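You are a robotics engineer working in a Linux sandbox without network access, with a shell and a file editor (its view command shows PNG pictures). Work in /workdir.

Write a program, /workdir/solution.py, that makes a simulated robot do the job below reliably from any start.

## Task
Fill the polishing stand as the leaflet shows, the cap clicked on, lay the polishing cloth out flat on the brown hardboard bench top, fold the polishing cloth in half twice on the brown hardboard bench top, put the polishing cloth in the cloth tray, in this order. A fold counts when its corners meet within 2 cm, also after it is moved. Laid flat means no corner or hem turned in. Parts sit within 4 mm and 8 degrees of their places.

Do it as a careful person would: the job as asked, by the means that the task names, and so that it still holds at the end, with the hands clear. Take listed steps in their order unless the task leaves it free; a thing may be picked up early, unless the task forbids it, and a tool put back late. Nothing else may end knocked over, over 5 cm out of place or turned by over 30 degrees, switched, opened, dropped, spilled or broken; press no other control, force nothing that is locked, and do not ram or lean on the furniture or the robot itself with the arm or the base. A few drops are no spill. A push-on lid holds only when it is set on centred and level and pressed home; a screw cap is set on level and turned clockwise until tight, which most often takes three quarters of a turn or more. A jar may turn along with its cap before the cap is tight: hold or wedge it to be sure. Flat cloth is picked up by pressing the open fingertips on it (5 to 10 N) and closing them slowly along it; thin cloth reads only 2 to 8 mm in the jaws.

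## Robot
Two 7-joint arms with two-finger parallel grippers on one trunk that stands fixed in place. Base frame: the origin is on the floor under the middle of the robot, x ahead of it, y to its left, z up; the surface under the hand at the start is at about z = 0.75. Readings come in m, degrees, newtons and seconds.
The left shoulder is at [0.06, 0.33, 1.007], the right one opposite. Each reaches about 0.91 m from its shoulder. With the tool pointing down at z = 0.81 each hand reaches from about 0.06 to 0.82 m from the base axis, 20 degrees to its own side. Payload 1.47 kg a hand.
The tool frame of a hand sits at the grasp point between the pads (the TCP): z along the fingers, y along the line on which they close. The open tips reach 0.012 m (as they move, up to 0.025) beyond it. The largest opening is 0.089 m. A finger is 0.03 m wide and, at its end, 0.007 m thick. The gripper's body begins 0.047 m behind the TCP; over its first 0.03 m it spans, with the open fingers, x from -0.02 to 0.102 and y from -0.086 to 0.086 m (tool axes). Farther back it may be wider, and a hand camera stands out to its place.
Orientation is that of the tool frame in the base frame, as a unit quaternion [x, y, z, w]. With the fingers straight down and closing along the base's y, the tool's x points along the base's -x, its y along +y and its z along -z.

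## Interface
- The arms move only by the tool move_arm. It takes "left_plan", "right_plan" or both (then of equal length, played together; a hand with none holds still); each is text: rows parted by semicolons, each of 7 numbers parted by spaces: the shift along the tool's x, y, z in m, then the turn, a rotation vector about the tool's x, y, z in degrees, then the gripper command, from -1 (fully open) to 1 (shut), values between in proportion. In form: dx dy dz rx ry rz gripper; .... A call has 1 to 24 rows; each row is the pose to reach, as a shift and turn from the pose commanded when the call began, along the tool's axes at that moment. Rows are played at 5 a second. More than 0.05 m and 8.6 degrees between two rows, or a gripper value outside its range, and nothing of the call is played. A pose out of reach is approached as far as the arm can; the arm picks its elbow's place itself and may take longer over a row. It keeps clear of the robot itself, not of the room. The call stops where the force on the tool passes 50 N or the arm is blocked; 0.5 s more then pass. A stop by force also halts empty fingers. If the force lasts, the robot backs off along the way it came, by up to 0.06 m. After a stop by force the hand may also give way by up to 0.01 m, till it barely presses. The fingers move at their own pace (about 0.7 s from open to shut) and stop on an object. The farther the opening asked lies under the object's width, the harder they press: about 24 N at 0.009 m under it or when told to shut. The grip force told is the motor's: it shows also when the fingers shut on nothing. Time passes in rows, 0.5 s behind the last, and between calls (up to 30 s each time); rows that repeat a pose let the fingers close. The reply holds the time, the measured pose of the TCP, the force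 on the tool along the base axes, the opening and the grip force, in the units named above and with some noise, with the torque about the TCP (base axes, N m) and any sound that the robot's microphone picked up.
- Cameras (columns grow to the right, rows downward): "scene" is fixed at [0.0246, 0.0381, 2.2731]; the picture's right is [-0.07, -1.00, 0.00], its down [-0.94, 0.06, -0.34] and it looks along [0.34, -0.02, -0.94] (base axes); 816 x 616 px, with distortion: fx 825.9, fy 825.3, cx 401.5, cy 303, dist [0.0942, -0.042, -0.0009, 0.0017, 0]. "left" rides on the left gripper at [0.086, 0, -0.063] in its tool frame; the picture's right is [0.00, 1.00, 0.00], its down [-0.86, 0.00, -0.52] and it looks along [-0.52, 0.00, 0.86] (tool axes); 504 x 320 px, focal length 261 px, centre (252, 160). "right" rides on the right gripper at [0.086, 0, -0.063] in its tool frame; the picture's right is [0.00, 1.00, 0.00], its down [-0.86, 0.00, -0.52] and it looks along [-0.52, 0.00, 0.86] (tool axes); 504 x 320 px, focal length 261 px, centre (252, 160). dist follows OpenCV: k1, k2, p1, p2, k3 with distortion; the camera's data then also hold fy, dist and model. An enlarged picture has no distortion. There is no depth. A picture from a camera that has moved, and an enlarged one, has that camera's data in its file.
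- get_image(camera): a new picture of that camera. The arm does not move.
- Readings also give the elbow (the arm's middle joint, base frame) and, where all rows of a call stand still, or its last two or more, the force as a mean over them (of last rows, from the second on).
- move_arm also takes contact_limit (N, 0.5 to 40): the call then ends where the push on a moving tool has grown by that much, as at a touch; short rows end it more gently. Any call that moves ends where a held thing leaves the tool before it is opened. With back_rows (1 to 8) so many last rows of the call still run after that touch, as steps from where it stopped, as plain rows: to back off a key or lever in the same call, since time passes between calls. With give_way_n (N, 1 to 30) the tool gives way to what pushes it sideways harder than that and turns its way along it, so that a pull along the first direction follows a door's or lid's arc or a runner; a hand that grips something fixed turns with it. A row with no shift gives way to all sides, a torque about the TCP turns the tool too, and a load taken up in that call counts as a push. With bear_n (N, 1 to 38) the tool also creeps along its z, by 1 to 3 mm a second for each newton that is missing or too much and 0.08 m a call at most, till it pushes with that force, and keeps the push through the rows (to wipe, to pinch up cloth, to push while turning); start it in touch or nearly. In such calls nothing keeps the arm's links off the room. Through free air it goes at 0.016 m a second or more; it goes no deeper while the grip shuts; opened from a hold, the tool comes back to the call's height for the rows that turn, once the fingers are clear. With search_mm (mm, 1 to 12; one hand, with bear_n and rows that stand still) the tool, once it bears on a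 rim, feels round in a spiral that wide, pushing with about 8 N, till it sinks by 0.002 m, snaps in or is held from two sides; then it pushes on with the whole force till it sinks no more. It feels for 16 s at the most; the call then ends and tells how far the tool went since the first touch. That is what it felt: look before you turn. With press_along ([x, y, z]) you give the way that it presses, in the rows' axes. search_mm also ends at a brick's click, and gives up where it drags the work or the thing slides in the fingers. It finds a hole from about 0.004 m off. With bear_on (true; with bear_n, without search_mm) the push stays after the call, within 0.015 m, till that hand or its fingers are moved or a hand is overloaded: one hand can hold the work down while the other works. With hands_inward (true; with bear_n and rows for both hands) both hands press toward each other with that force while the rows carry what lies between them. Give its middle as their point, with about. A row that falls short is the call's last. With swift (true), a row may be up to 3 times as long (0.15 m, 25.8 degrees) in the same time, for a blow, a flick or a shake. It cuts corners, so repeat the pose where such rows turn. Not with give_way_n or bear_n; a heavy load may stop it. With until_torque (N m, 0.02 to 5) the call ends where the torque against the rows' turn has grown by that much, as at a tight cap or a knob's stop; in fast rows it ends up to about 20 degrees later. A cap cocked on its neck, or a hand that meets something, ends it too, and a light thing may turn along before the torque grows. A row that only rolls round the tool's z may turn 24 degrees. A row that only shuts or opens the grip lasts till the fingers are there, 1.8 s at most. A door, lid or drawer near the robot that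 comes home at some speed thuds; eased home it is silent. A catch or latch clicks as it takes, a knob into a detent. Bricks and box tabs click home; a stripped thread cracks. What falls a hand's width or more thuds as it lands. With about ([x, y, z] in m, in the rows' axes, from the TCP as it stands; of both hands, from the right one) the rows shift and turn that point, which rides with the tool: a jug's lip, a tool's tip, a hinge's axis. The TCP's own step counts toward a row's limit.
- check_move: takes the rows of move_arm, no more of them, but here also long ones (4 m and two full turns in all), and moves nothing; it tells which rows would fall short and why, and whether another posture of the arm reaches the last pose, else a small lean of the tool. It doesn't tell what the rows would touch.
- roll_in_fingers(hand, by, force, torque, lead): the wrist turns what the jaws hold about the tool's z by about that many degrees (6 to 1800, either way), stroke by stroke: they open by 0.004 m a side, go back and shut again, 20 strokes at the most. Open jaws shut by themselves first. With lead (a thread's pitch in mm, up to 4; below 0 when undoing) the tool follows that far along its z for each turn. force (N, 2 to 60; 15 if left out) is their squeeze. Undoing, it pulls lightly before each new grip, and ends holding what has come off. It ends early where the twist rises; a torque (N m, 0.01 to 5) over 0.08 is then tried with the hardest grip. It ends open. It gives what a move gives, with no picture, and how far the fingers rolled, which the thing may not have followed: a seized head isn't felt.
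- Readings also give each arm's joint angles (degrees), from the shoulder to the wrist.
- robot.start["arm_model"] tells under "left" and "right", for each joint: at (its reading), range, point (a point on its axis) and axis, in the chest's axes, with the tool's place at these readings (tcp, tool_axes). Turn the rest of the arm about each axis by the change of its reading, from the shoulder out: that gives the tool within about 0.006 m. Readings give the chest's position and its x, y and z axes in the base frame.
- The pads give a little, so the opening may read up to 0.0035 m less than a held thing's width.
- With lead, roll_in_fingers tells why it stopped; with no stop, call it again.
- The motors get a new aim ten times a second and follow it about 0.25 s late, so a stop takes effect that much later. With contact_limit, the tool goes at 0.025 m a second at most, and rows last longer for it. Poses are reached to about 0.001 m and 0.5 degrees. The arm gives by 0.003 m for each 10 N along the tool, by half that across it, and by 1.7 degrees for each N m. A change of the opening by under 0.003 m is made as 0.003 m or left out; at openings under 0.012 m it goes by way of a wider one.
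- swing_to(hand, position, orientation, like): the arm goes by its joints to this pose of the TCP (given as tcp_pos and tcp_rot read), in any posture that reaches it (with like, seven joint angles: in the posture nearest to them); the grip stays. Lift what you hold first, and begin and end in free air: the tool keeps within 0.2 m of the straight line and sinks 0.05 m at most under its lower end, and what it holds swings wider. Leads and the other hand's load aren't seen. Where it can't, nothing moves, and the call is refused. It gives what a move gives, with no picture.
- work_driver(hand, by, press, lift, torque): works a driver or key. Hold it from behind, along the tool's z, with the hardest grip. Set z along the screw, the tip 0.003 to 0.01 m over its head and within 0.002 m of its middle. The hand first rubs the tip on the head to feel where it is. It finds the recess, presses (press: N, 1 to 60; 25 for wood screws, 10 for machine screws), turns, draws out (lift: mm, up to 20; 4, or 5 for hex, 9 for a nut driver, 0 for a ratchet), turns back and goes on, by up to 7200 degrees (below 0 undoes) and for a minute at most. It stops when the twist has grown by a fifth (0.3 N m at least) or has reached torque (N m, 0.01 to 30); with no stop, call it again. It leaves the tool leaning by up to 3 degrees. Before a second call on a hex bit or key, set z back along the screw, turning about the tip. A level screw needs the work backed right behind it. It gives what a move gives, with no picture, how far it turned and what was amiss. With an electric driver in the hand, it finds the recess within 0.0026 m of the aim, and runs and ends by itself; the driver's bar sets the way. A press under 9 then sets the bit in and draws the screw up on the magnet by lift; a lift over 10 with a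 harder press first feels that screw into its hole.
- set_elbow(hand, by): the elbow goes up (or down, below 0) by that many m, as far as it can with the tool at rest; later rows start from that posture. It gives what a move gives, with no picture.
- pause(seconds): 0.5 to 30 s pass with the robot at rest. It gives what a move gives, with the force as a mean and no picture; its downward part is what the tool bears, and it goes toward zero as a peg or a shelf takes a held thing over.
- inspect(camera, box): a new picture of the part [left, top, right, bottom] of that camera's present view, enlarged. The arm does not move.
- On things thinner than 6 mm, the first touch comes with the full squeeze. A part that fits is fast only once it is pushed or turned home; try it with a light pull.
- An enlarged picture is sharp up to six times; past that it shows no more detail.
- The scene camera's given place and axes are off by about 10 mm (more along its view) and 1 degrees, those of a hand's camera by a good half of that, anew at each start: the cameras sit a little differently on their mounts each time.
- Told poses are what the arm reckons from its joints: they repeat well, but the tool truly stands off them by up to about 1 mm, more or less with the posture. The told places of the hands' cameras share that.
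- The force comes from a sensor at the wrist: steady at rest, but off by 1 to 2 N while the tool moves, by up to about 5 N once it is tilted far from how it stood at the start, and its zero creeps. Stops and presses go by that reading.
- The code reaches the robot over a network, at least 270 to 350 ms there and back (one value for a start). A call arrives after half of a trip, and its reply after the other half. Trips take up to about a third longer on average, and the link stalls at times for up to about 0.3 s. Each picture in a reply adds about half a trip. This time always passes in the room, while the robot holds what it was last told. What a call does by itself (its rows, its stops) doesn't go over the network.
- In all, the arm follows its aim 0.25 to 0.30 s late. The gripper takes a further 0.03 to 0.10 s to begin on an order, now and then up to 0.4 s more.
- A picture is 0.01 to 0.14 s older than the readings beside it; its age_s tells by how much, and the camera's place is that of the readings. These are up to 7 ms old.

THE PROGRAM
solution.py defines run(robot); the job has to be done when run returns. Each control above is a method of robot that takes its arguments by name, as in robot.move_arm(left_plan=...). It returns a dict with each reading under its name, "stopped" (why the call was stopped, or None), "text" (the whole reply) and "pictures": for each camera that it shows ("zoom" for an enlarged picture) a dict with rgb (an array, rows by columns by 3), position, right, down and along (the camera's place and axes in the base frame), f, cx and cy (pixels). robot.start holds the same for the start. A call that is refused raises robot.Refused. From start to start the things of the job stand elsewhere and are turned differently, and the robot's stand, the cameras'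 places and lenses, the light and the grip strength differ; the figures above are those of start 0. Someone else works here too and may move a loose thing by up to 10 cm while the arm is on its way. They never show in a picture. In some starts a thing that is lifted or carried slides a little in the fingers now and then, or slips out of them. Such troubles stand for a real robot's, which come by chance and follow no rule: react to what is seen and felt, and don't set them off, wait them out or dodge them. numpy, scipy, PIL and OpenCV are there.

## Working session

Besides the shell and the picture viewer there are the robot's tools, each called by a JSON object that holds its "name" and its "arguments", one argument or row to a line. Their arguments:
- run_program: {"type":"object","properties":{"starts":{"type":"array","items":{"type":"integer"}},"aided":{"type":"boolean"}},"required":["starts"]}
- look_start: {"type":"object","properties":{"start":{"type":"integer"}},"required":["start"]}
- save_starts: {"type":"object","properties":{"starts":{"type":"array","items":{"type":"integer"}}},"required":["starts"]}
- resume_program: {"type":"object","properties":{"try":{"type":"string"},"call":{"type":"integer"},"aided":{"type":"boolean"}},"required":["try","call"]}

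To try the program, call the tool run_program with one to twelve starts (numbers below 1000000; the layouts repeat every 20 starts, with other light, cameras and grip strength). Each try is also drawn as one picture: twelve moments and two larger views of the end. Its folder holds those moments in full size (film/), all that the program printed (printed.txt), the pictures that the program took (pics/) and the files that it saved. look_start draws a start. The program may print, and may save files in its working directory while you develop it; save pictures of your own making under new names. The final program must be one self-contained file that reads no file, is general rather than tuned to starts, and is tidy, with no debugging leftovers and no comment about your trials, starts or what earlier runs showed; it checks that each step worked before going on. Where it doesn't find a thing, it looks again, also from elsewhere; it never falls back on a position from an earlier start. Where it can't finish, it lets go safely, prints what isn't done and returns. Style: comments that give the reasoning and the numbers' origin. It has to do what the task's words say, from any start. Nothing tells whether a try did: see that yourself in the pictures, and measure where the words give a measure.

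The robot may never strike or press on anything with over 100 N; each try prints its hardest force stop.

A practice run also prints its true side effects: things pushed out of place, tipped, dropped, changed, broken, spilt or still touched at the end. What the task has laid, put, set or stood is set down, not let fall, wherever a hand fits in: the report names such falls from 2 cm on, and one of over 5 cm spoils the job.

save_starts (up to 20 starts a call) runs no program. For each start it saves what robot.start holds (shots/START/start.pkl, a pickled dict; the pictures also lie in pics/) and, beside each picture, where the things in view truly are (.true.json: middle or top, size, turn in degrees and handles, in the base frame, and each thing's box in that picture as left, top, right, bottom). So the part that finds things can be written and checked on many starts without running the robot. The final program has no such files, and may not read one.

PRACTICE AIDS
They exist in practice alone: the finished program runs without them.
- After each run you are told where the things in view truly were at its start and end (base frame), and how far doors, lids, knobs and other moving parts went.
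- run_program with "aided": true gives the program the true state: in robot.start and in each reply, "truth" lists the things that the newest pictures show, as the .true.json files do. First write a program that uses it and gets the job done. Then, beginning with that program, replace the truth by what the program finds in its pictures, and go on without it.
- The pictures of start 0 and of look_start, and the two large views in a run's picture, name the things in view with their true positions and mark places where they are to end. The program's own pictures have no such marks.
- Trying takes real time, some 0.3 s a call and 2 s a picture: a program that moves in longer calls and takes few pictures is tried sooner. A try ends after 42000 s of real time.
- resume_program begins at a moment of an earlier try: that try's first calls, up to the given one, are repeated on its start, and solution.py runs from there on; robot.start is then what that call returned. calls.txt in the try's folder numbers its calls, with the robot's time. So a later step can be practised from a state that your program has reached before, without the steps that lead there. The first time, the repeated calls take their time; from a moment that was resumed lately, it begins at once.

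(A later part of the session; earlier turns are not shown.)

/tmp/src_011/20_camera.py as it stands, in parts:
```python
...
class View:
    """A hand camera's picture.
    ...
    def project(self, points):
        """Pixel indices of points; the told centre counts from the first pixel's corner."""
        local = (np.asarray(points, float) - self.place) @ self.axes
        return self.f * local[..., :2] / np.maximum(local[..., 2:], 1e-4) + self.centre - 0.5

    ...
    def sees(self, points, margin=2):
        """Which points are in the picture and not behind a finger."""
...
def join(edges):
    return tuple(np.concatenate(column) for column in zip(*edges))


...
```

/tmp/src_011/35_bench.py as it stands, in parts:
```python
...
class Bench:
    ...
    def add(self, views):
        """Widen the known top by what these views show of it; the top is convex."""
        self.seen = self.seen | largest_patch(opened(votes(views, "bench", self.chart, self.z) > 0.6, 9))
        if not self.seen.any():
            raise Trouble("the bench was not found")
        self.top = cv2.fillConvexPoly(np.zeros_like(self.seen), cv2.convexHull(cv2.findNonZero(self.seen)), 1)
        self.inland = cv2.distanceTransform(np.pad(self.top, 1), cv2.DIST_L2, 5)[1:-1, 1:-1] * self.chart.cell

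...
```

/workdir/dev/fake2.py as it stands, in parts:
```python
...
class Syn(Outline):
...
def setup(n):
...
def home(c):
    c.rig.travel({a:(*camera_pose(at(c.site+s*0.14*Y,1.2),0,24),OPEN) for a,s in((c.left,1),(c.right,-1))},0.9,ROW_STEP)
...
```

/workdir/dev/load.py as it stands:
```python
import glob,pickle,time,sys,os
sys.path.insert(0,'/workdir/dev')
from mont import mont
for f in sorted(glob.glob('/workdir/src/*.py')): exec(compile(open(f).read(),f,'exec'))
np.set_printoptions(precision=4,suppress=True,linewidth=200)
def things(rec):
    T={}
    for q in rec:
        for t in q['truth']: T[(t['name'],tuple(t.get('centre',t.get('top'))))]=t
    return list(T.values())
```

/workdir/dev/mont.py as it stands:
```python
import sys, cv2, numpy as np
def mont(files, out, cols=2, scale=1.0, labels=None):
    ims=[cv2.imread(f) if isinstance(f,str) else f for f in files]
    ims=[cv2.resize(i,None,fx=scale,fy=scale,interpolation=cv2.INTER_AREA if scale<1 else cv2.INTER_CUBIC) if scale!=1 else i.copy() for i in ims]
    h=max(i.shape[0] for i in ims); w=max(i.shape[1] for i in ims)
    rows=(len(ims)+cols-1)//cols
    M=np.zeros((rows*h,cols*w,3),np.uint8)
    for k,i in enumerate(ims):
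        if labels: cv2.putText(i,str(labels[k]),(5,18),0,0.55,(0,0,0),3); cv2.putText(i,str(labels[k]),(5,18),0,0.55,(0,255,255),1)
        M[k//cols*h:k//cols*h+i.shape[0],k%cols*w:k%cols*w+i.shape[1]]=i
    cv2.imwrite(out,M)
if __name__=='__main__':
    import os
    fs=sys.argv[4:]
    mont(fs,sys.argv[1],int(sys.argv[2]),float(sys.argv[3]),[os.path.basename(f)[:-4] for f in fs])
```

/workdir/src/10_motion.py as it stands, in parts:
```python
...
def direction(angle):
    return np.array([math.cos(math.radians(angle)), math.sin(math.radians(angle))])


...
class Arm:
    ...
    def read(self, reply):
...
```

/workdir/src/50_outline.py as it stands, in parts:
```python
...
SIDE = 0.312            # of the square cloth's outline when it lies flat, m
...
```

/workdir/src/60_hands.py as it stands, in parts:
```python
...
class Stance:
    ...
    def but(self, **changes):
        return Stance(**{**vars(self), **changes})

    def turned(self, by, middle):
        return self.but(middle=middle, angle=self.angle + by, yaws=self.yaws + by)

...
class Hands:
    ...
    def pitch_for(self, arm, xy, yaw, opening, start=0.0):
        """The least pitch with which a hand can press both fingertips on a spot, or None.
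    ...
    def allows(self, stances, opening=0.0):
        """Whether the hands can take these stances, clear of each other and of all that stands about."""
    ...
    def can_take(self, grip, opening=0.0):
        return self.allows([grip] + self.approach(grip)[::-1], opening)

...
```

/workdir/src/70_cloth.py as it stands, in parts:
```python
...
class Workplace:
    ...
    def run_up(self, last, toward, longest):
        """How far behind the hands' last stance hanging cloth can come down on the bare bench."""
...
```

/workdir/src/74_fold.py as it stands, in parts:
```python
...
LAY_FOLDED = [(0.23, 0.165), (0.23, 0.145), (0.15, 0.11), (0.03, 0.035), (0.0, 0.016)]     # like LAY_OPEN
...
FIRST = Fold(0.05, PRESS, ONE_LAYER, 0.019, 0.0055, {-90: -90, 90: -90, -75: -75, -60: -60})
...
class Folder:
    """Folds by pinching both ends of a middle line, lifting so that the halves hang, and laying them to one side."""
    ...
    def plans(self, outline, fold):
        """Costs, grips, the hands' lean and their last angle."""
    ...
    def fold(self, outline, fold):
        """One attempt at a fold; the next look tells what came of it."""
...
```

```bash
cd /workdir && cat > /tmp/d1.py <<'E'
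__name__='x'
exec(open('/workdir/dev/fake2.py').read())
for n in (6,8,18,9):
    c=setup(n); home(c); fo=Folder(c); hands=c.hands
    for spin in (2,):
      o=Syn(np.array([c.edge+0.035+SIDE/2,c.site[1]]),0.156,0.156,spin); fold=copy.copy(FIRST); fold.lays={-90: -90, 90: -90, -75: -75, -60: -60,-45:-45,-30:-30, 45:-135, 60:-120,75:-105,0:180}
      seen={}
      for cost,grip,lean,angle in sorted(fo.plans(o,fold),key=lambda p:p[0]):
        if lean not in (0,12): continue
        pitches=[hands.pitch_for(arm,xy,yaw,fold.opening,lean) for arm,xy,yaw in zip(c.rig.arms,grip.spots,grip.yaws)]
        if None in pitches: continue
        grip,toward=grip.but(pitches=pitches),direction(fold.lays[angle])
        last=grip.turned(angle-grip.angle,c.site+0.06*toward); start=c.run_up(last,toward,LAY_FOLDED[0][0])
        lay=[last.but(middle=last.middle-min(far,start)*toward,height=h) for far,h in LAY_FOLDED]
        ok=[hands.allows([s]) for s in lay]; ct=hands.can_take(grip,fold.opening)
        if ct and (all(ok) or lean==0 and cost<130): print(n,'cost %.0f grip %.0f'%(cost,grip.angle),grip.yaws.round(),grip.pitches,'to',angle,'start %.3f'%start,''.join('01'[k] for k in ok))
E
python3 /tmp/d1.py | grep -v "^tray"
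```

```text
site [0.525 0.23 ] [-0.02  0.02] -0.5860324895815271
6 cost 29 grip 2 [92. 92.] [0. 0.] to 0 start 0.230 11111
6 cost 31 grip 2 [-88.  92.] [0. 0.] to 0 start 0.230 11111
6 cost 46 grip 2 [ 92. -88.] [0. 0.] to 0 start 0.230 11111
6 cost 47 grip 2 [-88. -88.] [0. 0.] to 0 start 0.230 11111
6 cost 59 grip 2 [92. 92.] [0. 0.] to -30 start 0.175 11111
6 cost 61 grip 2 [-88.  92.] [0. 0.] to -30 start 0.175 11111
6 cost 70 grip 2 [92. 92.] [0. 0.] to 45 start 0.230 11111
6 cost 71 grip 2 [-88.  92.] [0. 0.] to 45 start 0.230 11111
6 cost 74 grip 2 [92. 92.] [0. 0.] to -45 start 0.150 11111
6 cost 76 grip 2 [ 92. -88.] [0. 0.] to -30 start 0.175 00000
6 cost 76 grip 2 [-88.  92.] [0. 0.] to -45 start 0.150 11111
6 cost 77 grip 2 [-88. -88.] [0. 0.] to -30 start 0.175 00000
6 cost 77 grip 2 [92. 92.] [12. 12.] to 0 start 0.230 11111
6 cost 79 grip 2 [-88.  92.] [12. 12.] to 0 start 0.230 11111
6 cost 85 grip 2 [92. 92.] [0. 0.] to 60 start 0.230 00100
6 cost 86 grip 2 [ 92. -88.] [0. 0.] to 45 start 0.230 11111
6 cost 86 grip 2 [-88.  92.] [0. 0.] to 60 start 0.230 00111
6 cost 88 grip 2 [-88. -88.] [0. 0.] to 45 start 0.230 11111
6 cost 89 grip 2 [92. 92.] [0. 0.] to -60 start 0.135 11110
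6 cost 91 grip 2 [ 92. -88.] [0. 0.] to -45 start 0.150 00000
6 cost 91 grip 2 [-88.  92.] [0. 0.] to -60 start 0.135 00011
6 cost 92 grip 2 [-88. -88.] [0. 0.] to -45 start 0.150 00000
6 cost 94 grip 2 [ 92. -88.] [12. 12.] to 0 start 0.230 11111
6 cost 95 grip 2 [-88. -88.] [12. 12.] to 0 start 0.230 11111
6 cost 100 grip 2 [92. 92.] [0. 0.] to 75 start 0.230 00000
6 cost 101 grip 2 [ 92. -88.] [0. 0.] to 60 start 0.230 00100
6 cost 101 grip 2 [-88.  92.] [0. 0.] to 75 start 0.230 00111
6 cost 103 grip 2 [-88. -88.] [0. 0.] to 60 start 0.230 00111
6 cost 104 grip 2 [92. 92.] [0. 0.] to -75 start 0.145 00011
6 cost 106 grip 2 [ 92. -88.] [0. 0.] to -60 start 0.135 00000
6 cost 106 grip 2 [-88.  92.] [0. 0.] to -75 start 0.145 00000
6 cost 107 grip 2 [-88. -88.] [0. 0.] to -60 start 0.135 00000
6 cost 107 grip 2 [92. 92.] [12. 12.] to -30 start 0.175 11111
6 cost 109 grip 2 [-88.  92.] [12. 12.] to -30 start 0.175 11111
6 cost 115 grip 2 [92. 92.] [0. 0.] to 90 start 0.230 00000
6 cost 116 grip 2 [ 92. -88.] [0. 0.] to 75 start 0.230 00000
6 cost 116 grip 2 [-88.  92.] [0. 0.] to 90 start 0.230 00111
6 cost 118 grip 2 [-88. -88.] [0. 0.] to 75 start 0.230 00111
6 cost 118 grip 2 [92. 92.] [12. 12.] to 45 start 0.230 11111
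6 cost 119 grip 2 [92. 92.] [0. 0.] to -90 start 0.230 01011
6 cost 119 grip 2 [-88.  92.] [12. 12.] to 45 start 0.230 11111
6 cost 121 grip 2 [ 92. -88.] [0. 0.] to -75 start 0.145 00000
6 cost 121 grip 2 [-88.  92.] [0. 0.] to -90 start 0.230 00000
6 cost 122 grip 2 [-88. -88.] [0. 0.] to -75 start 0.145 00000
6 cost 122 grip 2 [92. 92.] [12. 12.] to -45 start 0.150 11111
6 cost 124 grip 2 [-88.  92.] [12. 12.] to -45 start 0.150 11111
6 cost 134 grip 2 [ 92. -88.] [12. 12.] to 45 start 0.230 11111
6 cost 136 grip 2 [-88. -88.] [12. 12.] to 45 start 0.230 11111
6 cost 137 grip 2 [92. 92.] [12. 12.] to -60 start 0.135 11111
site [0.525 0.23 ] [-0.02  0.02] -0.6072113502996423
8 cost 29 grip 2 [92. 92.] [0. 0.] to 0 start 0.230 11111
8 cost 31 grip 2 [-88.  92.] [0. 0.] to 0 start 0.230 11111
8 cost 46 grip 2 [ 92. -88.] [0. 0.] to 0 start 0.230 11111
8 cost 47 grip 2 [-88. -88.] [0. 0.] to 0 start 0.230 11111
8 cost 59 grip 2 [92. 92.] [0. 0.] to -30 start 0.175 11111
8 cost 61 grip 2 [-88.  92.] [0. 0.] to -30 start 0.175 11111
8 cost 70 grip 2 [92. 92.] [0. 0.] to 45 start 0.230 11111
8 cost 71 grip 2 [-88.  92.] [0. 0.] to 45 start 0.230 11111
8 cost 74 grip 2 [92. 92.] [0. 0.] to -45 start 0.150 11111
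8 cost 76 grip 2 [ 92. -88.] [0. 0.] to -30 start 0.175 00000
8 cost 76 grip 2 [-88.  92.] [0. 0.] to -45 start 0.150 11111
8 cost 77 grip 2 [-88. -88.] [0. 0.] to -30 start 0.175 00000
8 cost 77 grip 2 [92. 92.] [12. 12.] to 0 start 0.230 11111
8 cost 79 grip 2 [-88.  92.] [12. 12.] to 0 start 0.230 11111
8 cost 85 grip 2 [92. 92.] [0. 0.] to 60 start 0.230 00100
8 cost 86 grip 2 [ 92. -88.] [0. 0.] to 45 start 0.230 11111
8 cost 86 grip 2 [-88.  92.] [0. 0.] to 60 start 0.230 00111
8 cost 88 grip 2 [-88. -88.] [0. 0.] to 45 start 0.230 11111
8 cost 89 grip 2 [92. 92.] [0. 0.] to -60 start 0.135 11110
8 cost 91 grip 2 [ 92. -88.] [0. 0.] to -45 start 0.150 00000
8 cost 91 grip 2 [-88.  92.] [0. 0.] to -60 start 0.135 00011
8 cost 92 grip 2 [-88. -88.] [0. 0.] to -45 start 0.150 00000
8 cost 94 grip 2 [ 92. -88.] [12. 12.] to 0 start 0.230 11111
8 cost 95 grip 2 [-88. -88.] [12. 12.] to 0 start 0.230 11111
8 cost 100 grip 2 [92. 92.] [0. 0.] to 75 start 0.230 00000
8 cost 101 grip 2 [ 92. -88.] [0. 0.] to 60 start 0.230 00100
8 cost 101 grip 2 [-88.  92.] [0. 0.] to 75 start 0.230 00111
8 cost 103 grip 2 [-88. -88.] [0. 0.] to 60 start 0.230 00111
8 cost 104 grip 2 [92. 92.] [0. 0.] to -75 start 0.145 00011
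8 cost 106 grip 2 [ 92. -88.] [0. 0.] to -60 start 0.135 00000
8 cost 106 grip 2 [-88.  92.] [0. 0.] to -75 start 0.145 00000
8 cost 107 grip 2 [-88. -88.] [0. 0.] to -60 start 0.135 00000
8 cost 107 grip 2 [92. 92.] [12. 12.] to -30 start 0.175 11111
8 cost 109 grip 2 [-88.  92.] [12. 12.] to -30 start 0.175 11111
8 cost 115 grip 2 [92. 92.] [0. 0.] to 90 start 0.230 00000
8 cost 116 grip 2 [ 92. -88.] [0. 0.] to 75 start 0.230 00000
8 cost 116 grip 2 [-88.  92.] [0. 0.] to 90 start 0.230 00111
8 cost 118 grip 2 [-88. -88.] [0. 0.] to 75 start 0.230 00111
8 cost 118 grip 2 [92. 92.] [12. 12.] to 45 start 0.230 11111
8 cost 119 grip 2 [92. 92.] [0. 0.] to -90 start 0.230 01011
8 cost 119 grip 2 [-88.  92.] [12. 12.] to 45 start 0.230 11111
8 cost 121 grip 2 [ 92. -88.] [0. 0.] to -75 start 0.145 00000
8 cost 121 grip 2 [-88.  92.] [0. 0.] to -90 start 0.230 00000
8 cost 122 grip 2 [-88. -88.] [0. 0.] to -75 start 0.145 00000
8 cost 122 grip 2 [92. 92.] [12. 12.] to -45 start 0.150 11111
8 cost 124 grip 2 [-88.  92.] [12. 12.] to -45 start 0.150 11111
8 cost 134 grip 2 [ 92. -88.] [12. 12.] to 45 start 0.230 11111
8 cost 136 grip 2 [-88. -88.] [12. 12.] to 45 start 0.230 11111
8 cost 137 grip 2 [92. 92.] [12. 12.] to -60 start 0.135 11111
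site [0.585 0.08 ] [-0.01 -0.03] -0.2272354784425076
18 cost 30 grip 2 [-88.  92.] [0. 0.] to 0 start 0.230 11111
18 cost 36 grip 2 [92. 92.] [0. 0.] to 0 start 0.230 11111
18 cost 40 grip 2 [-88. -88.] [0. 0.] to 0 start 0.230 11111
18 cost 46 grip 2 [ 92. -88.] [0. 0.] to 0 start 0.230 11111
18 cost 60 grip 2 [-88.  92.] [0. 0.] to -30 start 0.185 11111
18 cost 66 grip 2 [92. 92.] [0. 0.] to -30 start 0.185 11111
18 cost 70 grip 2 [-88. -88.] [0. 0.] to -30 start 0.185 00011
18 cost 71 grip 2 [-88.  92.] [0. 0.] to 45 start 0.230 11111
18 cost 75 grip 2 [-88.  92.] [0. 0.] to -45 start 0.165 11111
18 cost 76 grip 2 [ 92. -88.] [0. 0.] to -30 start 0.185 00011
18 cost 77 grip 2 [92. 92.] [0. 0.] to 45 start 0.230 11100
18 cost 78 grip 2 [-88.  92.] [12. 12.] to 0 start 0.230 11111
18 cost 81 grip 2 [92. 92.] [0. 0.] to -45 start 0.165 11110
18 cost 81 grip 2 [-88. -88.] [0. 0.] to 45 start 0.230 11111
18 cost 83 grip -88 [2. 2.] [12. 12.] to -75 start 0.185 11111
18 cost 84 grip 2 [92. 92.] [12. 12.] to 0 start 0.230 11111
18 cost 85 grip 2 [-88. -88.] [0. 0.] to -45 start 0.165 00000
18 cost 86 grip 2 [-88.  92.] [0. 0.] to 60 start 0.230 11111
18 cost 87 grip 2 [ 92. -88.] [0. 0.] to 45 start 0.230 11100
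18 cost 88 grip 2 [-88. -88.] [12. 12.] to 0 start 0.230 11111
18 cost 90 grip 2 [-88.  92.] [0. 0.] to -60 start 0.155 11111
18 cost 91 grip 2 [ 92. -88.] [0. 0.] to -45 start 0.165 00000
18 cost 92 grip 2 [92. 92.] [0. 0.] to 60 start 0.230 00000
18 cost 94 grip 2 [ 92. -88.] [12. 12.] to 0 start 0.230 11111
18 cost 96 grip 2 [92. 92.] [0. 0.] to -60 start 0.155 11111
18 cost 96 grip 2 [-88. -88.] [0. 0.] to 60 start 0.230 11111
18 cost 98 grip -88 [2. 2.] [12. 12.] to -60 start 0.155 11111
18 cost 100 grip 2 [-88. -88.] [0. 0.] to -60 start 0.155 00000
18 cost 101 grip 2 [-88.  92.] [0. 0.] to 75 start 0.230 11111
18 cost 102 grip 2 [ 92. -88.] [0. 0.] to 60 start 0.230 00000
18 cost 105 grip 2 [-88.  92.] [0. 0.] to -75 start 0.185 00011
18 cost 106 grip 2 [ 92. -88.] [0. 0.] to -60 start 0.155 00000
18 cost 107 grip 2 [92. 92.] [0. 0.] to 75 start 0.230 00000
18 cost 108 grip 2 [-88.  92.] [12. 12.] to -30 start 0.185 11111
18 cost 111 grip 2 [92. 92.] [0. 0.] to -75 start 0.185 11111
18 cost 111 grip 2 [-88. -88.] [0. 0.] to 75 start 0.230 11111
18 cost 113 grip -88 [2. 2.] [12. 12.] to -45 start 0.165 11111
18 cost 114 grip 2 [92. 92.] [12. 12.] to -30 start 0.185 11111
18 cost 115 grip 2 [-88. -88.] [0. 0.] to -75 start 0.185 00000
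18 cost 116 grip 2 [-88.  92.] [0. 0.] to 90 start 0.230 11110
18 cost 117 grip 2 [ 92. -88.] [0. 0.] to 75 start 0.230 00000
18 cost 118 grip 92 [2. 2.] [12. 18.] to 90 start 0.230 11111
18 cost 119 grip 2 [-88.  92.] [12. 12.] to 45 start 0.230 11111
18 cost 120 grip 2 [-88.  92.] [0. 0.] to -90 start 0.230 00000
18 cost 121 grip 2 [ 92. -88.] [0. 0.] to -75 start 0.185 00000
18 cost 122 grip 2 [92. 92.] [0. 0.] to 90 start 0.230 00000
18 cost 123 grip 2 [-88.  92.] [12. 12.] to -45 start 0.165 11111
18 cost 126 grip 2 [92. 92.] [0. 0.] to -90 start 0.230 00001
18 cost 126 grip 2 [-88. -88.] [0. 0.] to 90 start 0.230 11111
18 cost 128 grip -88 [2. 2.] [12. 12.] to -30 start 0.185 11111
18 cost 129 grip 2 [92. 92.] [12. 12.] to -45 start 0.165 11111
18 cost 129 grip 2 [-88. -88.] [12. 12.] to 45 start 0.230 11111
18 cost 133 grip 92 [2. 2.] [12. 18.] to 75 start 0.230 11111
18 cost 134 grip 2 [-88.  92.] [12. 12.] to 60 start 0.230 11111
18 cost 138 grip 2 [-88.  92.] [12. 12.] to -60 start 0.155 11111
18 cost 144 grip 2 [92. 92.] [12. 12.] to -60 start 0.155 11111
18 cost 144 grip 2 [-88. -88.] [12. 12.] to 60 start 0.230 11111
18 cost 148 grip 92 [2. 2.] [12. 18.] to 60 start 0.230 11111
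18 cost 149 grip 2 [-88.  92.] [12. 12.] to 75 start 0.230 11111
18 cost 158 grip -88 [2. 2.] [12. 12.] to 0 start 0.230 11111
18 cost 159 grip 2 [92. 92.] [12. 12.] to -75 start 0.185 11111
18 cost 159 grip 2 [-88. -88.] [12. 12.] to 75 start 0.230 11111
18 cost 163 grip 92 [2. 2.] [12. 18.] to 45 start 0.230 11111
18 cost 174 grip 2 [-88. -88.] [12. 12.] to 90 start 0.230 11111
18 cost 208 grip 92 [2. 2.] [12. 18.] to 0 start 0.230 11111
site [0.495 0.205] [0.    0.045] -0.9841590099044272
9 cost 30 grip 2 [-88.  92.] [0. 0.] to 0 start 0.230 11111
9 cost 30 grip 2 [92. 92.] [0. 0.] to 0 start 0.230 11111
9 cost 46 grip 2 [-88. -88.] [0. 0.] to 0 start 0.230 11111
9 cost 46 grip 2 [ 92. -88.] [0. 0.] to 0 start 0.230 11111
9 cost 60 grip 2 [-88.  92.] [0. 0.] to -30 start 0.200 11110
9 cost 60 grip 2 [92. 92.] [0. 0.] to -30 start 0.200 11100
9 cost 69 grip 92 [2. 2.] [ 0. 18.] to 90 start 0.230 11111
9 cost 71 grip 2 [-88.  92.] [0. 0.] to 45 start 0.200 11111
9 cost 71 grip 2 [92. 92.] [0. 0.] to 45 start 0.200 11111
9 cost 75 grip 2 [-88.  92.] [0. 0.] to -45 start 0.130 11111
9 cost 75 grip 2 [92. 92.] [0. 0.] to -45 start 0.130 11110
9 cost 76 grip 2 [-88. -88.] [0. 0.] to -30 start 0.200 00000
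9 cost 76 grip 2 [ 92. -88.] [0. 0.] to -30 start 0.200 00000
9 cost 78 grip 2 [-88.  92.] [12. 12.] to 0 start 0.230 11111
9 cost 78 grip 2 [92. 92.] [12. 12.] to 0 start 0.230 11111
9 cost 84 grip 92 [2. 2.] [ 0. 18.] to 75 start 0.230 11111
9 cost 86 grip 2 [-88.  92.] [0. 0.] to 60 start 0.220 11111
9 cost 86 grip 2 [92. 92.] [0. 0.] to 60 start 0.220 11100
9 cost 87 grip 2 [-88. -88.] [0. 0.] to 45 start 0.200 11111
9 cost 87 grip 2 [ 92. -88.] [0. 0.] to 45 start 0.200 11111
9 cost 88 grip 92 [  2. 182.] [  0. -18.] to 90 start 0.230 11111
9 cost 90 grip 2 [-88.  92.] [0. 0.] to -60 start 0.160 00011
9 cost 90 grip 2 [92. 92.] [0. 0.] to -60 start 0.160 11100
9 cost 91 grip 2 [-88. -88.] [0. 0.] to -45 start 0.130 00000
9 cost 91 grip 2 [ 92. -88.] [0. 0.] to -45 start 0.130 00000
9 cost 94 grip 2 [-88. -88.] [12. 12.] to 0 start 0.230 11111
9 cost 94 grip 2 [ 92. -88.] [12. 12.] to 0 start 0.230 11111
9 cost 99 grip 92 [2. 2.] [ 0. 18.] to 60 start 0.220 11111
9 cost 101 grip 2 [-88.  92.] [0. 0.] to 75 start 0.230 11111
9 cost 101 grip 2 [92. 92.] [0. 0.] to 75 start 0.230 00000
9 cost 102 grip 2 [-88. -88.] [0. 0.] to 60 start 0.220 11111
9 cost 102 grip 2 [ 92. -88.] [0. 0.] to 60 start 0.220 11100
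9 cost 103 grip 92 [  2. 182.] [  0. -18.] to 75 start 0.230 11111
9 cost 105 grip 2 [-88.  92.] [0. 0.] to -75 start 0.190 00001
9 cost 105 grip 2 [92. 92.] [0. 0.] to -75 start 0.190 00100
9 cost 106 grip -88 [2. 2.] [12. 12.] to -45 start 0.130 11111
9 cost 106 grip 2 [-88. -88.] [0. 0.] to -60 start 0.160 00000
9 cost 106 grip 2 [ 92. -88.] [0. 0.] to -60 start 0.160 00000
9 cost 114 grip 92 [2. 2.] [ 0. 18.] to 45 start 0.200 11111
9 cost 116 grip 2 [-88.  92.] [0. 0.] to 90 start 0.230 11111
9 cost 116 grip 2 [92. 92.] [0. 0.] to 90 start 0.230 00000
9 cost 117 grip 2 [-88. -88.] [0. 0.] to 75 start 0.230 11111
9 cost 117 grip 2 [ 92. -88.] [0. 0.] to 75 start 0.230 00000
9 cost 117 grip 92 [2. 2.] [12. 18.] to 90 start 0.230 11111
9 cost 118 grip 92 [  2. 182.] [  0. -18.] to 60 start 0.220 11111
9 cost 119 grip 2 [-88.  92.] [12. 12.] to 45 start 0.200 11111
9 cost 119 grip 2 [92. 92.] [12. 12.] to 45 start 0.200 11111
9 cost 120 grip 2 [-88.  92.] [0. 0.] to -90 start 0.230 00000
9 cost 120 grip 2 [92. 92.] [0. 0.] to -90 start 0.230 00011
9 cost 121 grip 2 [-88. -88.] [0. 0.] to -75 start 0.190 00000
9 cost 121 grip 2 [ 92. -88.] [0. 0.] to -75 start 0.190 00000
9 cost 123 grip 2 [-88.  92.] [12. 12.] to -45 start 0.130 11111
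9 cost 123 grip 2 [92. 92.] [12. 12.] to -45 start 0.130 11111
9 cost 132 grip 2 [-88. -88.] [0. 0.] to 90 start 0.230 11111
9 cost 132 grip 92 [2. 2.] [12. 18.] to 75 start 0.230 11111
9 cost 133 grip 92 [  2. 182.] [  0. -18.] to 45 start 0.200 11111
9 cost 134 grip 2 [-88.  92.] [12. 12.] to 60 start 0.220 11111
9 cost 135 grip 2 [-88. -88.] [12. 12.] to 45 start 0.200 11111
9 cost 135 grip 2 [ 92. -88.] [12. 12.] to 45 start 0.200 11111
9 cost 147 grip 92 [2. 2.] [12. 18.] to 60 start 0.220 11111
9 cost 149 grip 2 [-88.  92.] [12. 12.] to 75 start 0.230 11111
9 cost 150 grip 2 [-88. -88.] [12. 12.] to 60 start 0.220 11111
9 cost 151 grip -88 [2. 2.] [12. 12.] to 0 start 0.230 11111
9 cost 159 grip 92 [2. 2.] [ 0. 18.] to 0 start 0.230 11111
9 cost 162 grip 92 [2. 2.] [12. 18.] to 45 start 0.200 11111
9 cost 165 grip 2 [-88. -88.] [12. 12.] to 75 start 0.230 11111
9 cost 178 grip 92 [  2. 182.] [  0. -18.] to 0 start 0.230 11111
9 cost 180 grip 2 [-88. -88.] [12. 12.] to 90 start 0.230 11111
9 cost 207 grip 92 [2. 2.] [12. 18.] to 0 start 0.230 11111
```

```bash
cd /workdir && ls runs/009_start4 | head -20; for r in 008 009; do for d in runs/${r}_start*; do echo "$d: $(grep -c '^==' $d/log.txt) att; $(grep -i 'GAVE UP\|Trouble\|left the tool\|thud' $d/log.txt | grep -v 'raise' | cut -c1-70 | head -5 | paste -sd'|')"; done; done
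```

```text
calls.txt
film
film.png
log.txt
pics
printed.txt
rec.pkl
solution.py
top_01_spread0.png
top_02_spread1.png
top_03_spread2.png
top_04_spread3.png
runs/008_start0: 10 att; 
runs/008_start1: 10 att; 
runs/008_start15: 10 att; 
runs/008_start17: 14 att;    STOP call 59 stopped in row 4 (left hand): the held thing left the |  carried stopped in row 4 (left hand): the held thing left the tool; |   STOP call 97 stopped in row 12 (left hand): the held thing left the|  carried stopped in row 12 (left hand): the held thing left the tool;|GAVE UP blue bar
runs/008_start2: 8 att;    STOP call 89 stopped in row 10 (left hand): the held thing left the|  carried stopped in row 10 (left hand): the held thing left the tool;|<run_path>.Trouble: the felt wheel is out of reach
runs/008_start3: 13 att;    STOP call 46 stopped in row 6 (left hand): the held thing left the |  carried stopped in row 6 (left hand): the held thing left the tool; |GAVE UP felt wheel
runs/008_start4: 12 att; <run_path>.Trouble: the cap is out of reach
runs/008_start5: 10 att; 
runs/008_start6: 11 att;    STOP call 87 stopped in row 6 (left hand): the held thing left the |  carried stopped in row 6 (left hand): the held thing left the tool; |<run_path>.Trouble: the cap is out of reach
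runs/008_start7: 11 att; 
runs/008_start8: 10 att; 
runs/008_start9: 10 att; 
runs/009_start0: 10 att; 
runs/009_start1: 10 att; 
runs/009_start10: 10 att;    STOP call 237 stopped in row 3 (left hand): the held thing left the|   STOP call 256 stopped in row 1 (right hand): the held thing left th
runs/009_start11: 10 att; 
runs/009_start12: 10 att; 
runs/009_start2: 11 att; 
runs/009_start4: 10 att; 
runs/009_start5: 1 att; <run_path>.Trouble: the brown bar does not go in|   HEARD call 49 thud ['heard: thud']
runs/009_start6: 2 att;    STOP call 32 stopped in row 5 (left hand): the held thing left the |  carried stopped in row 5 (left hand): the held thing left the tool; |<run_path>.Trouble: the brown bar does not go in|   HEARD call 74 thud ['heard: thud']
runs/009_start7: 3 att; <run_path>.Trouble: the green bar does not go in|   HEARD call 80 thud ['heard: thud']
runs/009_start8: 10 att; 
runs/009_start9: 12 att;    STOP call 32 stopped in row 12 (left hand): the held thing left the|  carried stopped in row 12 (left hand): the held thing left the tool;|GAVE UP brown bar
```

```bash
cd /workdir && grep -v "found\|^stand\|^calib" runs/009_start9/log.txt | sed -n 1,32p | cut -c1-200; echo; grep -v "found\|^stand\|^calib" runs/009_start5/log.txt | sed -n 1,30p | cut -c1-200; echo; grep -v "found\|^stand\|^calib" runs/009_start7/log.txt | sed -n 22,52p | cut -c1-200
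```

```text
== brown bar 0 42.0
  grasp merit 0.0146 [ 0.      0.     54.9009] [ 0.  0. -1.] 0.0446
  refit brown bar 0.79 [0.4594 0.3552 0.7499] [0.0104 0.4019 0.    ]
  grasp merit 0.0147 [ 0.      0.     54.9009] [ 0.  0. -1.] 0.0446
  refit brown bar 0.82 [0.4595 0.3555 0.7499] [ 0.0473  0.2859 -0.    ]
  down [ 0.316  -0.209   0.4543]
  held 0.0249 [ 0.1  0.  -0.2]
  hold 0.62 [0.072  0.1447 0.    ] 1.8566029802434053e-18
  release 0.0053
   STOP call 32 stopped in row 12 (left hand): the held thing left the tool; the commanded pose is now the measured one
  carried stopped in row 12 (left hand): the held thing left the tool; the commanded pose is now the measured one 0.0 [0.5364 0.4669 0.8245]
== brown bar 1 94.4
  grasp merit 0.0149 [ 0.      0.     54.9009] [ 0.  0. -1.] 0.0446
  refit brown bar 0.23 [0.4689 0.4038 0.7499] [7.5641 0.4367 0.    ]
  refit brown bar 0.17 [0.4686 0.4044 0.7499] [7.2713 0.9923 0.    ]
  refit brown bar 0.21 [0.4615 0.4071 0.7499] [0.2117 3.717  0.    ]
== brown bar 2 136.3
  grasp merit 0.0135 [ 0.      0.     54.9009] [ 0.  0. -1.] 0.0446
  refit brown bar 0.00 [0.4703 0.42   0.7499] [ 2.0665 -1.449   0.    ]
GAVE UP brown bar
== white bar 0 172.1
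  grasp merit 0.0110 [ 7.      0.     54.9009] [ 0.  0. -1.] 0.0446
  refit white bar 0.97 [0.4594 0.4761 0.7499] [0.1989 0.1766 0.    ]
  grasp merit 0.0110 [ 7.      0.     54.9009] [ 0.  0. -1.] 0.0446
  refit white bar 0.95 [0.4595 0.4758 0.7499] [ 0.0508 -0.269   0.    ]
  down [-0.0195  0.1671  0.2543]
  held 0.0249 [ 0.   0.1 -0.4]
  hold 0.90 [ 0.2943 -0.0122  0.    ] 4.911859246722217e-19
  release 0.0053
  carried None 0.0249 [0.6166 0.5481 0.8494]
  hold 0.96 [0.0167 0.2117 0.1619] 0.009593024219413866
  base 0.43 [4.9165 2.8288 0.    ] -0.835153197048377

== brown bar 0 42.9
  grasp merit 0.0142 [ 0.      0.     54.9009] [ 0.  0. -1.] 0.0446
  refit brown bar 0.77 [0.4768 0.1354 0.7506] [ 0.5895 -0.3895  0.    ]
  grasp merit 0.0142 [ 0.      0.     54.9009] [ 0.  0. -1.] 0.0446
  refit brown bar 0.87 [0.477  0.1349 0.7506] [ 0.1611 -0.527   0.    ]
  down [-0.4847 -0.4872  0.1557]
  held 0.0253 [0.2 0.1 0. ]
  hold 0.65 [-0.7173 -0.326   0.    ] -1.3663361713844941e-17
  release 0.0052
  carried None 0.0248 [0.618  0.4363 0.8499]
  hold 0.79 [-0.234  -0.0017 -0.1797] -0.40504913102403545
  base 0.00 [ 3.0332 -5.0684  0.    ] -0.006590317772493482
  inserted over 0.0223 [ 0.1  0.  -0.3]
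  searched None None [ 0.0146  0.3123 22.1731] [-1.8  2.5  7.6]
  hold 0.77 [-0.2229 -0.1204 -0.1803] -0.38562798550983396
  base 0.51 [ 3.1903 -4.6526  0.    ] -0.049293691394246726
  inserted over 0.0226 [-0.1 -0.2  0.6]
  searched None None [ 6.413   0.2071 22.4473] [0.7 2.6 7.2]
  hold 0.93 [-0.3362 -0.0522 -0.2733] -0.6067888491130192
  base 0.52 [0.0822 1.0079 0.    ] 0.03154758667879483
  inserted over 0.0225 [ 0.3 -0.3  0.2]
  searched None None [ 6.4061 -0.4079 22.8102] [-0.4  3.   7.4]
Traceback (most recent call last):
  File "solution.py", line 1514, in run
    try: kit.fill()
         ~~~~~~~~^^
  File "solution.py", line 1223, in fill
    if hold is not None and self.put(thing, hold, xy):
                            ~~~~~~~~^^^^^^^^^^^^^^^^^
  File "solution.py", line 1176, in put

  held 0.0250 [-0.1 -0.1  0.5]
  hold 0.81 [ 1.2402 -0.3087  0.    ] 0.0
  release 0.0054
  carried None 0.025 [0.5646 0.5934 0.8496]
  hold 0.89 [-0.1578  0.1481  0.389 ] -0.3192315019087185
  base 0.82 [ 0.3397 -0.8531  0.    ] -2.801320526291768
  inserted over -0.0002 [-0.1 -0.1  0.4]
  refit white bar 0.85 [0.5656 0.5933 0.7579] [-0.1542  0.1357  0.296 ]
== green bar 0 124.8
  grasp merit 0.0146 [ 0.      0.     54.9009] [ 0.  0. -1.] 0.0446
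  refit green bar 0.84 [0.3137 0.2797 0.7496] [ 0.2769 -0.0135  0.    ]
  grasp merit 0.0146 [ 0.      0.     54.9009] [ 0.  0. -1.] 0.0446
  refit green bar 0.82 [0.314  0.2796 0.7496] [ 0.2518 -0.0881  0.    ]
  down [-0.4006  0.1365  0.117 ]
  held 0.0250 [-0.3  0.   0.5]
  hold 0.64 [ 0.6053 -0.2415  0.    ] 1.2733876792506693e-17
  release 0.0054
  carried None 0.025 [0.5639 0.5506 0.8482]
  hold 0.85 [-0.2506  0.0054  0.5643] -0.3722796318857306
  base 0.20 [ 5.8668 -0.1264  0.    ] -2.8459301640027967
  inserted over 0.0215 [-0.3  0.   0.6]
  searched None None [ 0.7728 -0.2427 21.5382] [1.  2.  6.3]
  hold 0.91 [-0.2884  0.0177 -0.0171] -0.4335545260945211
  base 0.19 [5.4734 0.3712 0.    ] -2.6857915042783795
  inserted over 0.0215 [-0.2 -0.2  0.2]
  searched None None [ 6.8969 -1.411  21.559 ] [-0.5  2.7  6.9]
  hold 0.94 [-0.2128  0.0375 -0.015 ] -0.29882137807759257
  base 0.22 [ 5.791  -0.0674  0.    ] -2.54948124204233
  inserted over 0.0217 [-0.2 -0.1  0.2]
  searched None None [ 0.0382 -5.9358 21.3756] [ 3.1 -0.4  7.9]
Traceback (most recent call last):
```

```bash
cd /workdir && cat > /tmp/tr.py <<'E'
import pickle,sys,numpy as np
for run in sys.argv[1:]:
    R=pickle.load(open('/workdir/runs/%s/rec.pkl'%run,'rb')); last={}
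    print('==',run)
    for q in R:
        for t in q['truth']:
            if any(k in t['name'] for k in('bar','wheel','cap','bottle','compound')):
                key=t['name']+str(t.get('id',''))
                up={k:v for k,v in t.items() if k in('tilt','up','tipped','axis','lying')}
                s=tuple(np.round(t.get('size',[0]),3))
                if key in last and last[key]!=s and max(abs(np.array(s)-last[key]))>0.008: print(q['n'],t['name'],t.get('centre'),t.get('size'),t.get('yaw'),up)
                last[key]=s
print(R[3]['truth'][2:5])
E
python3 /tmp/tr.py 008_start17 008_start2 008_start3 008_start6 009_start6 009_start9 | cut -c1-600
```

```text
== 008_start17
== 008_start2
== 008_start3
== 008_start6
== 009_start6
== 009_start9
[{'name': 'compound bar', 'centre': [0.506, 0.641, 0.78], 'size': [0.025, 0.025, 0.06], 'yaw': -2.0, 'tilt': 0, 'foot_top_z': [0.75, 0.81]}, {'name': 'compound bar', 'centre': [0.496, 0.572, 0.78], 'size': [0.025, 0.025, 0.06], 'yaw': -88.0, 'tilt': 0, 'foot_top_z': [0.75, 0.81]}, {'name': 'felt wheel', 'centre': [0.31, 0.32, 0.76], 'size': [0.034, 0.034, 0.02], 'yaw': 52.0, 'tilt': 0, 'foot_top_z': [0.75, 0.77]}]
```

```bash
cd /workdir && cat > /tmp/tr.py <<'E'
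import pickle,sys,numpy as np
for run in sys.argv[1:]:
    R=pickle.load(open('/workdir/runs/%s/rec.pkl'%run,'rb')); seen=set()
    print('==',run)
    for q in R:
        for t in q['truth']:
            if t.get('tilt',0)>15:
                k=(t['name'],tuple(np.round(t.get('centre',t.get('top')),2)))
                if k not in seen: seen.add(k); print(q['n'],t)
E
python3 /tmp/tr.py 008_start17 008_start2 008_start3 008_start6 009_start6 009_start9 | cut -c1-250; for r in 008_start17 008_start2 008_start3 008_start6 009_start6; do grep -B12 "STOP.*left the" runs/$r/log.txt | grep "^==\|held\|STOP" | cut -c1-60 | paste -sd' '; grep "carried stopped" runs/$r/log.txt | sed 's/.*one//'; done
```

```text
== 008_start17
199 {'name': 'compound bar', 'centre': [0.635, 0.331, 0.77], 'size': [0.025, 0.025, 0.06], 'yaw': -99.0, 'tilt': 90, 'foot_top_z': [0.758, 0.783]}
199 {'name': 'felt wheel', 'centre': [0.669, 0.379, 0.775], 'size': [0.034, 0.034, 0.02], 'yaw': -62.0, 'tilt': 90, 'foot_top_z': [0.757, 0.793]}
214 {'name': 'felt wheel', 'centre': [0.652, 0.308, 0.79], 'size': [0.034, 0.034, 0.02], 'yaw': -177.0, 'tilt': 20, 'foot_top_z': [0.774, 0.807]}
223 {'name': 'compound bar', 'centre': [0.641, 0.324, 0.77], 'size': [0.025, 0.025, 0.06], 'yaw': -99.0, 'tilt': 90, 'foot_top_z': [0.758, 0.783]}
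223 {'name': 'felt wheel', 'centre': [0.673, 0.371, 0.775], 'size': [0.034, 0.034, 0.02], 'yaw': -60.0, 'tilt': 90, 'foot_top_z': [0.758, 0.793]}
223 {'name': 'felt wheel', 'centre': [0.657, 0.3, 0.791], 'size': [0.034, 0.034, 0.02], 'yaw': 157.0, 'tilt': 21, 'foot_top_z': [0.774, 0.808]}
229 {'name': 'felt wheel', 'centre': [0.649, 0.304, 0.79], 'size': [0.034, 0.034, 0.02], 'yaw': 155.0, 'tilt': 20, 'foot_top_z': [0.774, 0.807]}
== 008_start2
== 008_start3
233 {'name': 'polish cap', 'centre': [0.527, 0.411, 0.77], 'size': [0.024, 0.024, 0.017], 'yaw': 72.0, 'tilt': 90, 'foot_top_z': [0.754, 0.786]}
== 008_start6
== 009_start6
76 {'name': 'compound bar', 'centre': [0.634, 0.693, 0.762], 'size': [0.025, 0.025, 0.06], 'yaw': -88.0, 'tilt': 90, 'foot_top_z': [0.75, 0.775]}
== 009_start9
35 {'name': 'compound bar', 'centre': [0.476, 0.414, 0.762], 'size': [0.025, 0.025, 0.06], 'yaw': -62.0, 'tilt': 90, 'foot_top_z': [0.75, 0.775]}
== green bar 0 107.6   held 0.0248 [ 0.1 -0.2  0.1]    STOP call 59 stopped in row 4 (left hand): the held thing stopped in row 3 (left hand): it sank and bears again, or is == blue bar 0 181.8   held 0.0248 [ 0.2 -0.2  0.2]    STOP call 97 stopped in row 12 (left hand): the held thin
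 0.0 [0.568  0.4878 0.8846]
 0.0 [0.7024 0.3518 0.8483]
== felt wheel 0 166.8   held 0.0331 [-0.1  0.4 -0.6]    STOP call 89 stopped in row 10 (left hand): the held thin
 0.0 [0.4315 0.3621 0.8306]
== white bar 0 80.3   held 0.0255 [-0.4 -0.5 -0.2]    STOP call 46 stopped in row 6 (left hand): the held thing
 0.0253 [0.388  0.2196 0.8588]
== felt wheel 0 157.4   held 0.0335 [ 0.3  0.7 -0.4]    STOP call 87 stopped in row 6 (left hand): the held thing
 0.0 [0.5209 0.5341 0.8315]
== brown bar 0 42.5   held 0.0248 [ 0.3  0.1 -0.4]    STOP call 32 stopped in row 5 (left hand): the held thing
 0.0 [0.3715 0.6244 0.8555]
```

```bash
cd /workdir && for d in runs/009_start{0,1,2,4,8,9,10,11,12}; do echo "$d $(sed -n '/^== cap/,/cap press 5/p' $d/log.txt | grep 'inserted\|searched\|cap touch\|cap press\|HEARD\|STOP' | sed 's/\[[^]]*\] *$//; s/  */ /g; s/None//g' | cut -c1-64 | paste -sd'|')"; done; grep -A3 "carried stopped" runs/008_start3/log.txt | cut -c1-150 | tail -3; grep -h "^  hold" runs/009_start*/log.txt runs/008_start*/log.txt | sed 's/[][]/ /g' | awk '{ if ($5>1.5||$5<-1.5|| $6>3 || $6<-3) print }' | head -20
```

```text
runs/009_start0  inserted over -0.0007 | cap touch 0.10457038590511414 | cap press 15  0.10417038590511418 [-3.4 0.3 14.3] | HEARD call 187 snap | cap press 36  0.10347038590511415 [-9.2 0.9 35.4] snap| cap press 5  0.10317038590511418 [-0.1 0.1 5.1] 
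runs/009_start1  inserted over 0.0129 | HEARD call 180 snap | searched stopped in row 3 (left hand): it sank and bears again,| cap touch 0.10194361448282341 | cap press 15  0.10184361448282342 [-5.9 0. 14.6] | cap press 36  0.10184361448282342 [-13.8 1.3 35.3] | cap press 5  0.10184361448282342 [-0.6 0.7 4.3] 
runs/009_start2  inserted over -0.0006 | cap touch 0.1033539759958626 | cap press 15  0.10305397599586263 [-3.3 0.9 15.3] | HEARD call 214 snap | cap press 36  0.10225397599586261 [-9.1 1.4 36.2] snap| cap press 5  0.10205397599586263 [-0.7 1.1 4.4] 
runs/009_start4  inserted over 0.0016 | cap touch 0.10405114430534079 | cap press 15  0.1039511443053408 [-3.2 -0.2 15.6] | HEARD call 196 snap | cap press 36  0.10265114430534084 [-10.7 0.2 37. ] snap| cap press 5  0.10305114430534079 [ 1.7 -0.5 4.7] 
runs/009_start8  inserted over 0.0008 | cap touch 0.10444982740360242 | cap press 15  0.10414982740360246 [-3.7 -0.6 15.5] | HEARD call 192 snap | cap press 36  0.10314982740360246 [-10.2 -2.1 35.7] snap| cap press 5  0.10324982740360245 [-0.3 -0.6 4.2] 
runs/009_start9  inserted over -0.0012 | cap touch 0.10399658186099592 | cap press 15  0.10359658186099596 [-4.1 -0.1 15.2] | HEARD call 228 snap | cap press 36  0.10299658186099592 [-10.2 -0.6 36.3] snap| cap press 5  0.10269658186099595 [0.5 0.5 3.8] 
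runs/009_start10  inserted over 0.0024 | cap touch 0.10531571701038189 | cap press 15  0.1052157170103819 [-3.8 -1. 15.2] | HEARD call 187 snap | cap press 36  0.10401571701038193 [-12.2 -0.3 35.4] snap| cap press 5  0.10401571701038193 [ 0.3 -1.2 4.7] 
runs/009_start11  inserted over -0.0014 | cap touch 0.10399628330581956 | cap press 15  0.10369628330581959 [-3.5 1.3 14.9] | HEARD call 182 snap | cap press 36  0.10299628330581956 [-11.6 1.7 36.2] snap| cap press 5  0.10249628330581961 [0. 0.4 4.7] 
runs/009_start12  inserted over -0.0006 | cap touch 0.10417744480197322 | cap press 15  0.10367744480197316 [-3.2 -0.1 15. ] | HEARD call 187 snap | cap press 36  0.10257744480197317 [-9.4 -1.9 37.2] snap| cap press 5  0.10287744480197325 [ 0.1 -0.4 5.6] 
  hold 0.39 [-3.971  -1.0067  2.0579] [ 0.     -2.2818  0.    ]
  base 1.00 [-0.4326  2.0908  0.    ] 0.17666085793639313
  inserted stopped in row 5 (left hand): the force on the tool changed by as much as was asked; the commanded pose now lies on the row's line, as far 
  hold 0.89  -0.3484  0.2958  3.2575  -0.6074130419275442
  hold 0.77  -0.0969 -0.1455  2.5982  -0.1521944167274554
  hold 0.64   0.2386 -0.1026  3.0203  0.4236158426398374
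  hold 0.84  -0.3969  0.4215  2.4453  -0.6729080624752847
  hold 0.84  -0.3323 -0.1634  4.1029  -0.5792049809132118
  hold 0.82  -0.1461  0.1202  4.7914  -0.2582495483839811
  hold 0.84  0.0903 0.067  3.735   0.15857721453767343
  hold 0.89  -0.022  -0.0668  3.2355  -0.03432167980291411
  hold 1.00   1.6692  0.1591 -1.6034   -0.     -3.4672 -0.     
  hold 0.75   5.5078  0.4813 -2.1383    0.      7.1495 -0.     
  hold 0.97   3.2678  0.0574 -1.8597   -0.     -4.2992  0.     
  hold 0.81  -0.0395 -0.2175  3.8866   -0.      1.8551 -0.     
  hold 0.73   0.3552 -0.2927  1.7182   0.    4.085 0.    
  hold 0.96   2.4319 -0.3926 -2.0429   -0.     -4.4421  0.     
  hold 0.84  -0.1738  0.0007  5.2682   0.    2.231 0.    
  hold 0.99   1.8885  0.0559 -1.7513    0.     -3.7874 -0.     
  hold 0.80  4.6107 0.2747 4.0432   -0.      7.6522  0.     
  hold 0.80   3.3485 -0.4018 -2.0964    0.      5.0687 -0.     
  hold 0.39  -3.971  -1.0067  2.0579    0.     -2.2818  0.     
  hold 0.96   2.7281  0.0234 -2.0402   -0.    -4.089 -0.    
```

```bash
cd /workdir && python3 - <<'E'
import glob,re,collections,numpy as np
F=collections.defaultdict(list);B=collections.defaultdict(list);H=collections.defaultdict(list);P=collections.defaultdict(list);S=[]
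for f in glob.glob('runs/009_start*/log.txt')+glob.glob('runs/011_start*/log.txt'):
    cur=None; prev=''
    for l in open(f):
        m=re.match(r'  found (.*?) \[.*\] ([\d.]+)',l)
        if m: F[m[1].split()[-1]].append(float(m[2]))
        m=re.match(r'== (.*?) \d',l)
        if m: cur=m[1].split()[-1]
        m=re.match(r'  base ([\d.]+)',l)
        if m and not re.search('start[567]/',f): B[cur].append(float(m[1]))
        m=re.match(r'  refit .*? ([\d.]+) \[',l)
        if m: (P if ('inserted' in prev or 'searched' in prev) else H)[cur].append(float(m[1]))
        if l.startswith('stand'): S.append(float(l.split()[-1]))
        prev=l
for n,D in(('found',F),('base',B),('hover',H),('placed',P)):
    for k,v in D.items(): print(n,k,len(v),np.sort(v)[:6],np.median(v))
print(np.sort(S)[:8].round(2),np.median(S))
E
grep -h "inserted over" runs/009_start{0,1,2,4,8,9,10,11,12}/log.txt | awk '{print $3}' | sort -n | awk '{a[NR]=$1} END{print a[1],a[2],a[3],a[int(NR/2)],a[NR-6],a[NR-5],a[NR-4],a[NR-3],a[NR-2],a[NR-1],a[NR],NR}'; grep -n "right camera\|\"heard\"\|heard" runs/009_start0/printed.txt | head -3
```

```text
found bar 112 [0.24 0.29 0.33 0.72 0.74 0.75] 0.88
found wheel 112 [0.69 0.71 0.75 0.75 0.78 0.78] 0.89
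found cap 29 [0.55 0.87 0.87 0.87 0.89 0.89] 0.92
found bottle 28 [0.64 0.66 0.73 0.73 0.76 0.77] 0.81
base bar 37 [0.   0.   0.   0.29 0.3  0.32] 0.66
base wheel 37 [0. 0. 0. 0. 0. 0.] 0.71
base bottle 9 [0. 0. 0. 0. 0. 0.] 0.0
base cap 9 [0.73 0.75 0.77 0.78 0.79 0.8 ] 0.79
hover bar 89 [0.   0.17 0.21 0.23 0.64 0.71] 0.91
hover wheel 72 [0.73 0.76 0.78 0.78 0.8  0.81] 0.93
hover bottle 18 [0.67 0.68 0.71 0.72 0.73 0.73] 0.73
hover cap 20 [0.   0.74 0.82 0.83 0.83 0.85] 0.9
placed bar 37 [0.48 0.71 0.73 0.73 0.74 0.74] 0.81
placed wheel 36 [0.83 0.84 0.84 0.84 0.84 0.85] 0.88
placed bottle 9 [0.62 0.66 0.66 0.67 0.67 0.68] 0.67
placed cap 9 [0.87 0.97 0.97 0.98 0.98 1.  ] 0.98
[0.79 0.79 0.8  0.8  0.81 0.81 0.82 0.83] 0.8717042682634848
-0.0041 -0.0037 -0.0031 0.0006 0.0291 0.0292 0.0293 0.0295 0.0296 0.0299 0.0302 92
```

```bash
cd /workdir && cat > /tmp/v1.py <<'E'
exec(open('/workdir/dev/load.py').read())
ims=[];names=[]
def crop(q,c,size,tag):
    v=View(q['pic'],q['mount'],q['w']); uv=v.project(np.array(c)); d=np.linalg.norm(v.place-c); h=int(v.f*size/d)
    if not v.sees(np.array(c),5): return
    im=cv2.getRectSubPix(v.rgb,(2*h,2*h),tuple(map(float,uv))); ims.append(cv2.resize(im[...,::-1],(200,200),interpolation=cv2.INTER_CUBIC)); names.append('%s %d d%.2f'%(tag,q['n'],d))
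for run,pred,n in(('008_start3',lambda t:t['name']=='polish cap' and t['tilt']>45,6),('009_start0',lambda t:t['name']=='polish cap',0),('008_start17',lambda t:t['name']=='compound bar' and t['tilt']>45,6),('009_start9',lambda t:t['name']=='compound bar' and t['tilt']>45,6)):
    R=pickle.load(open('/workdir/runs/%s/rec.pkl'%run,'rb'))
    L=[(np.linalg.norm(np.array(q['pic']['position'])-t['centre']),k,t['centre']) for k,q in enumerate(R) for t in q['truth'] if pred(t)]
    for d,k,c in sorted(L)[:n] if n else sorted(L)[2:8]: crop(R[k],c,0.03 if 'cap' in str(pred.__code__.co_consts) else 0.07,run[4:])
mont(ims,'/tmp/m.png',6,1.0,names)
E
python3 /tmp/v1.py
```

```text
(no output)
```

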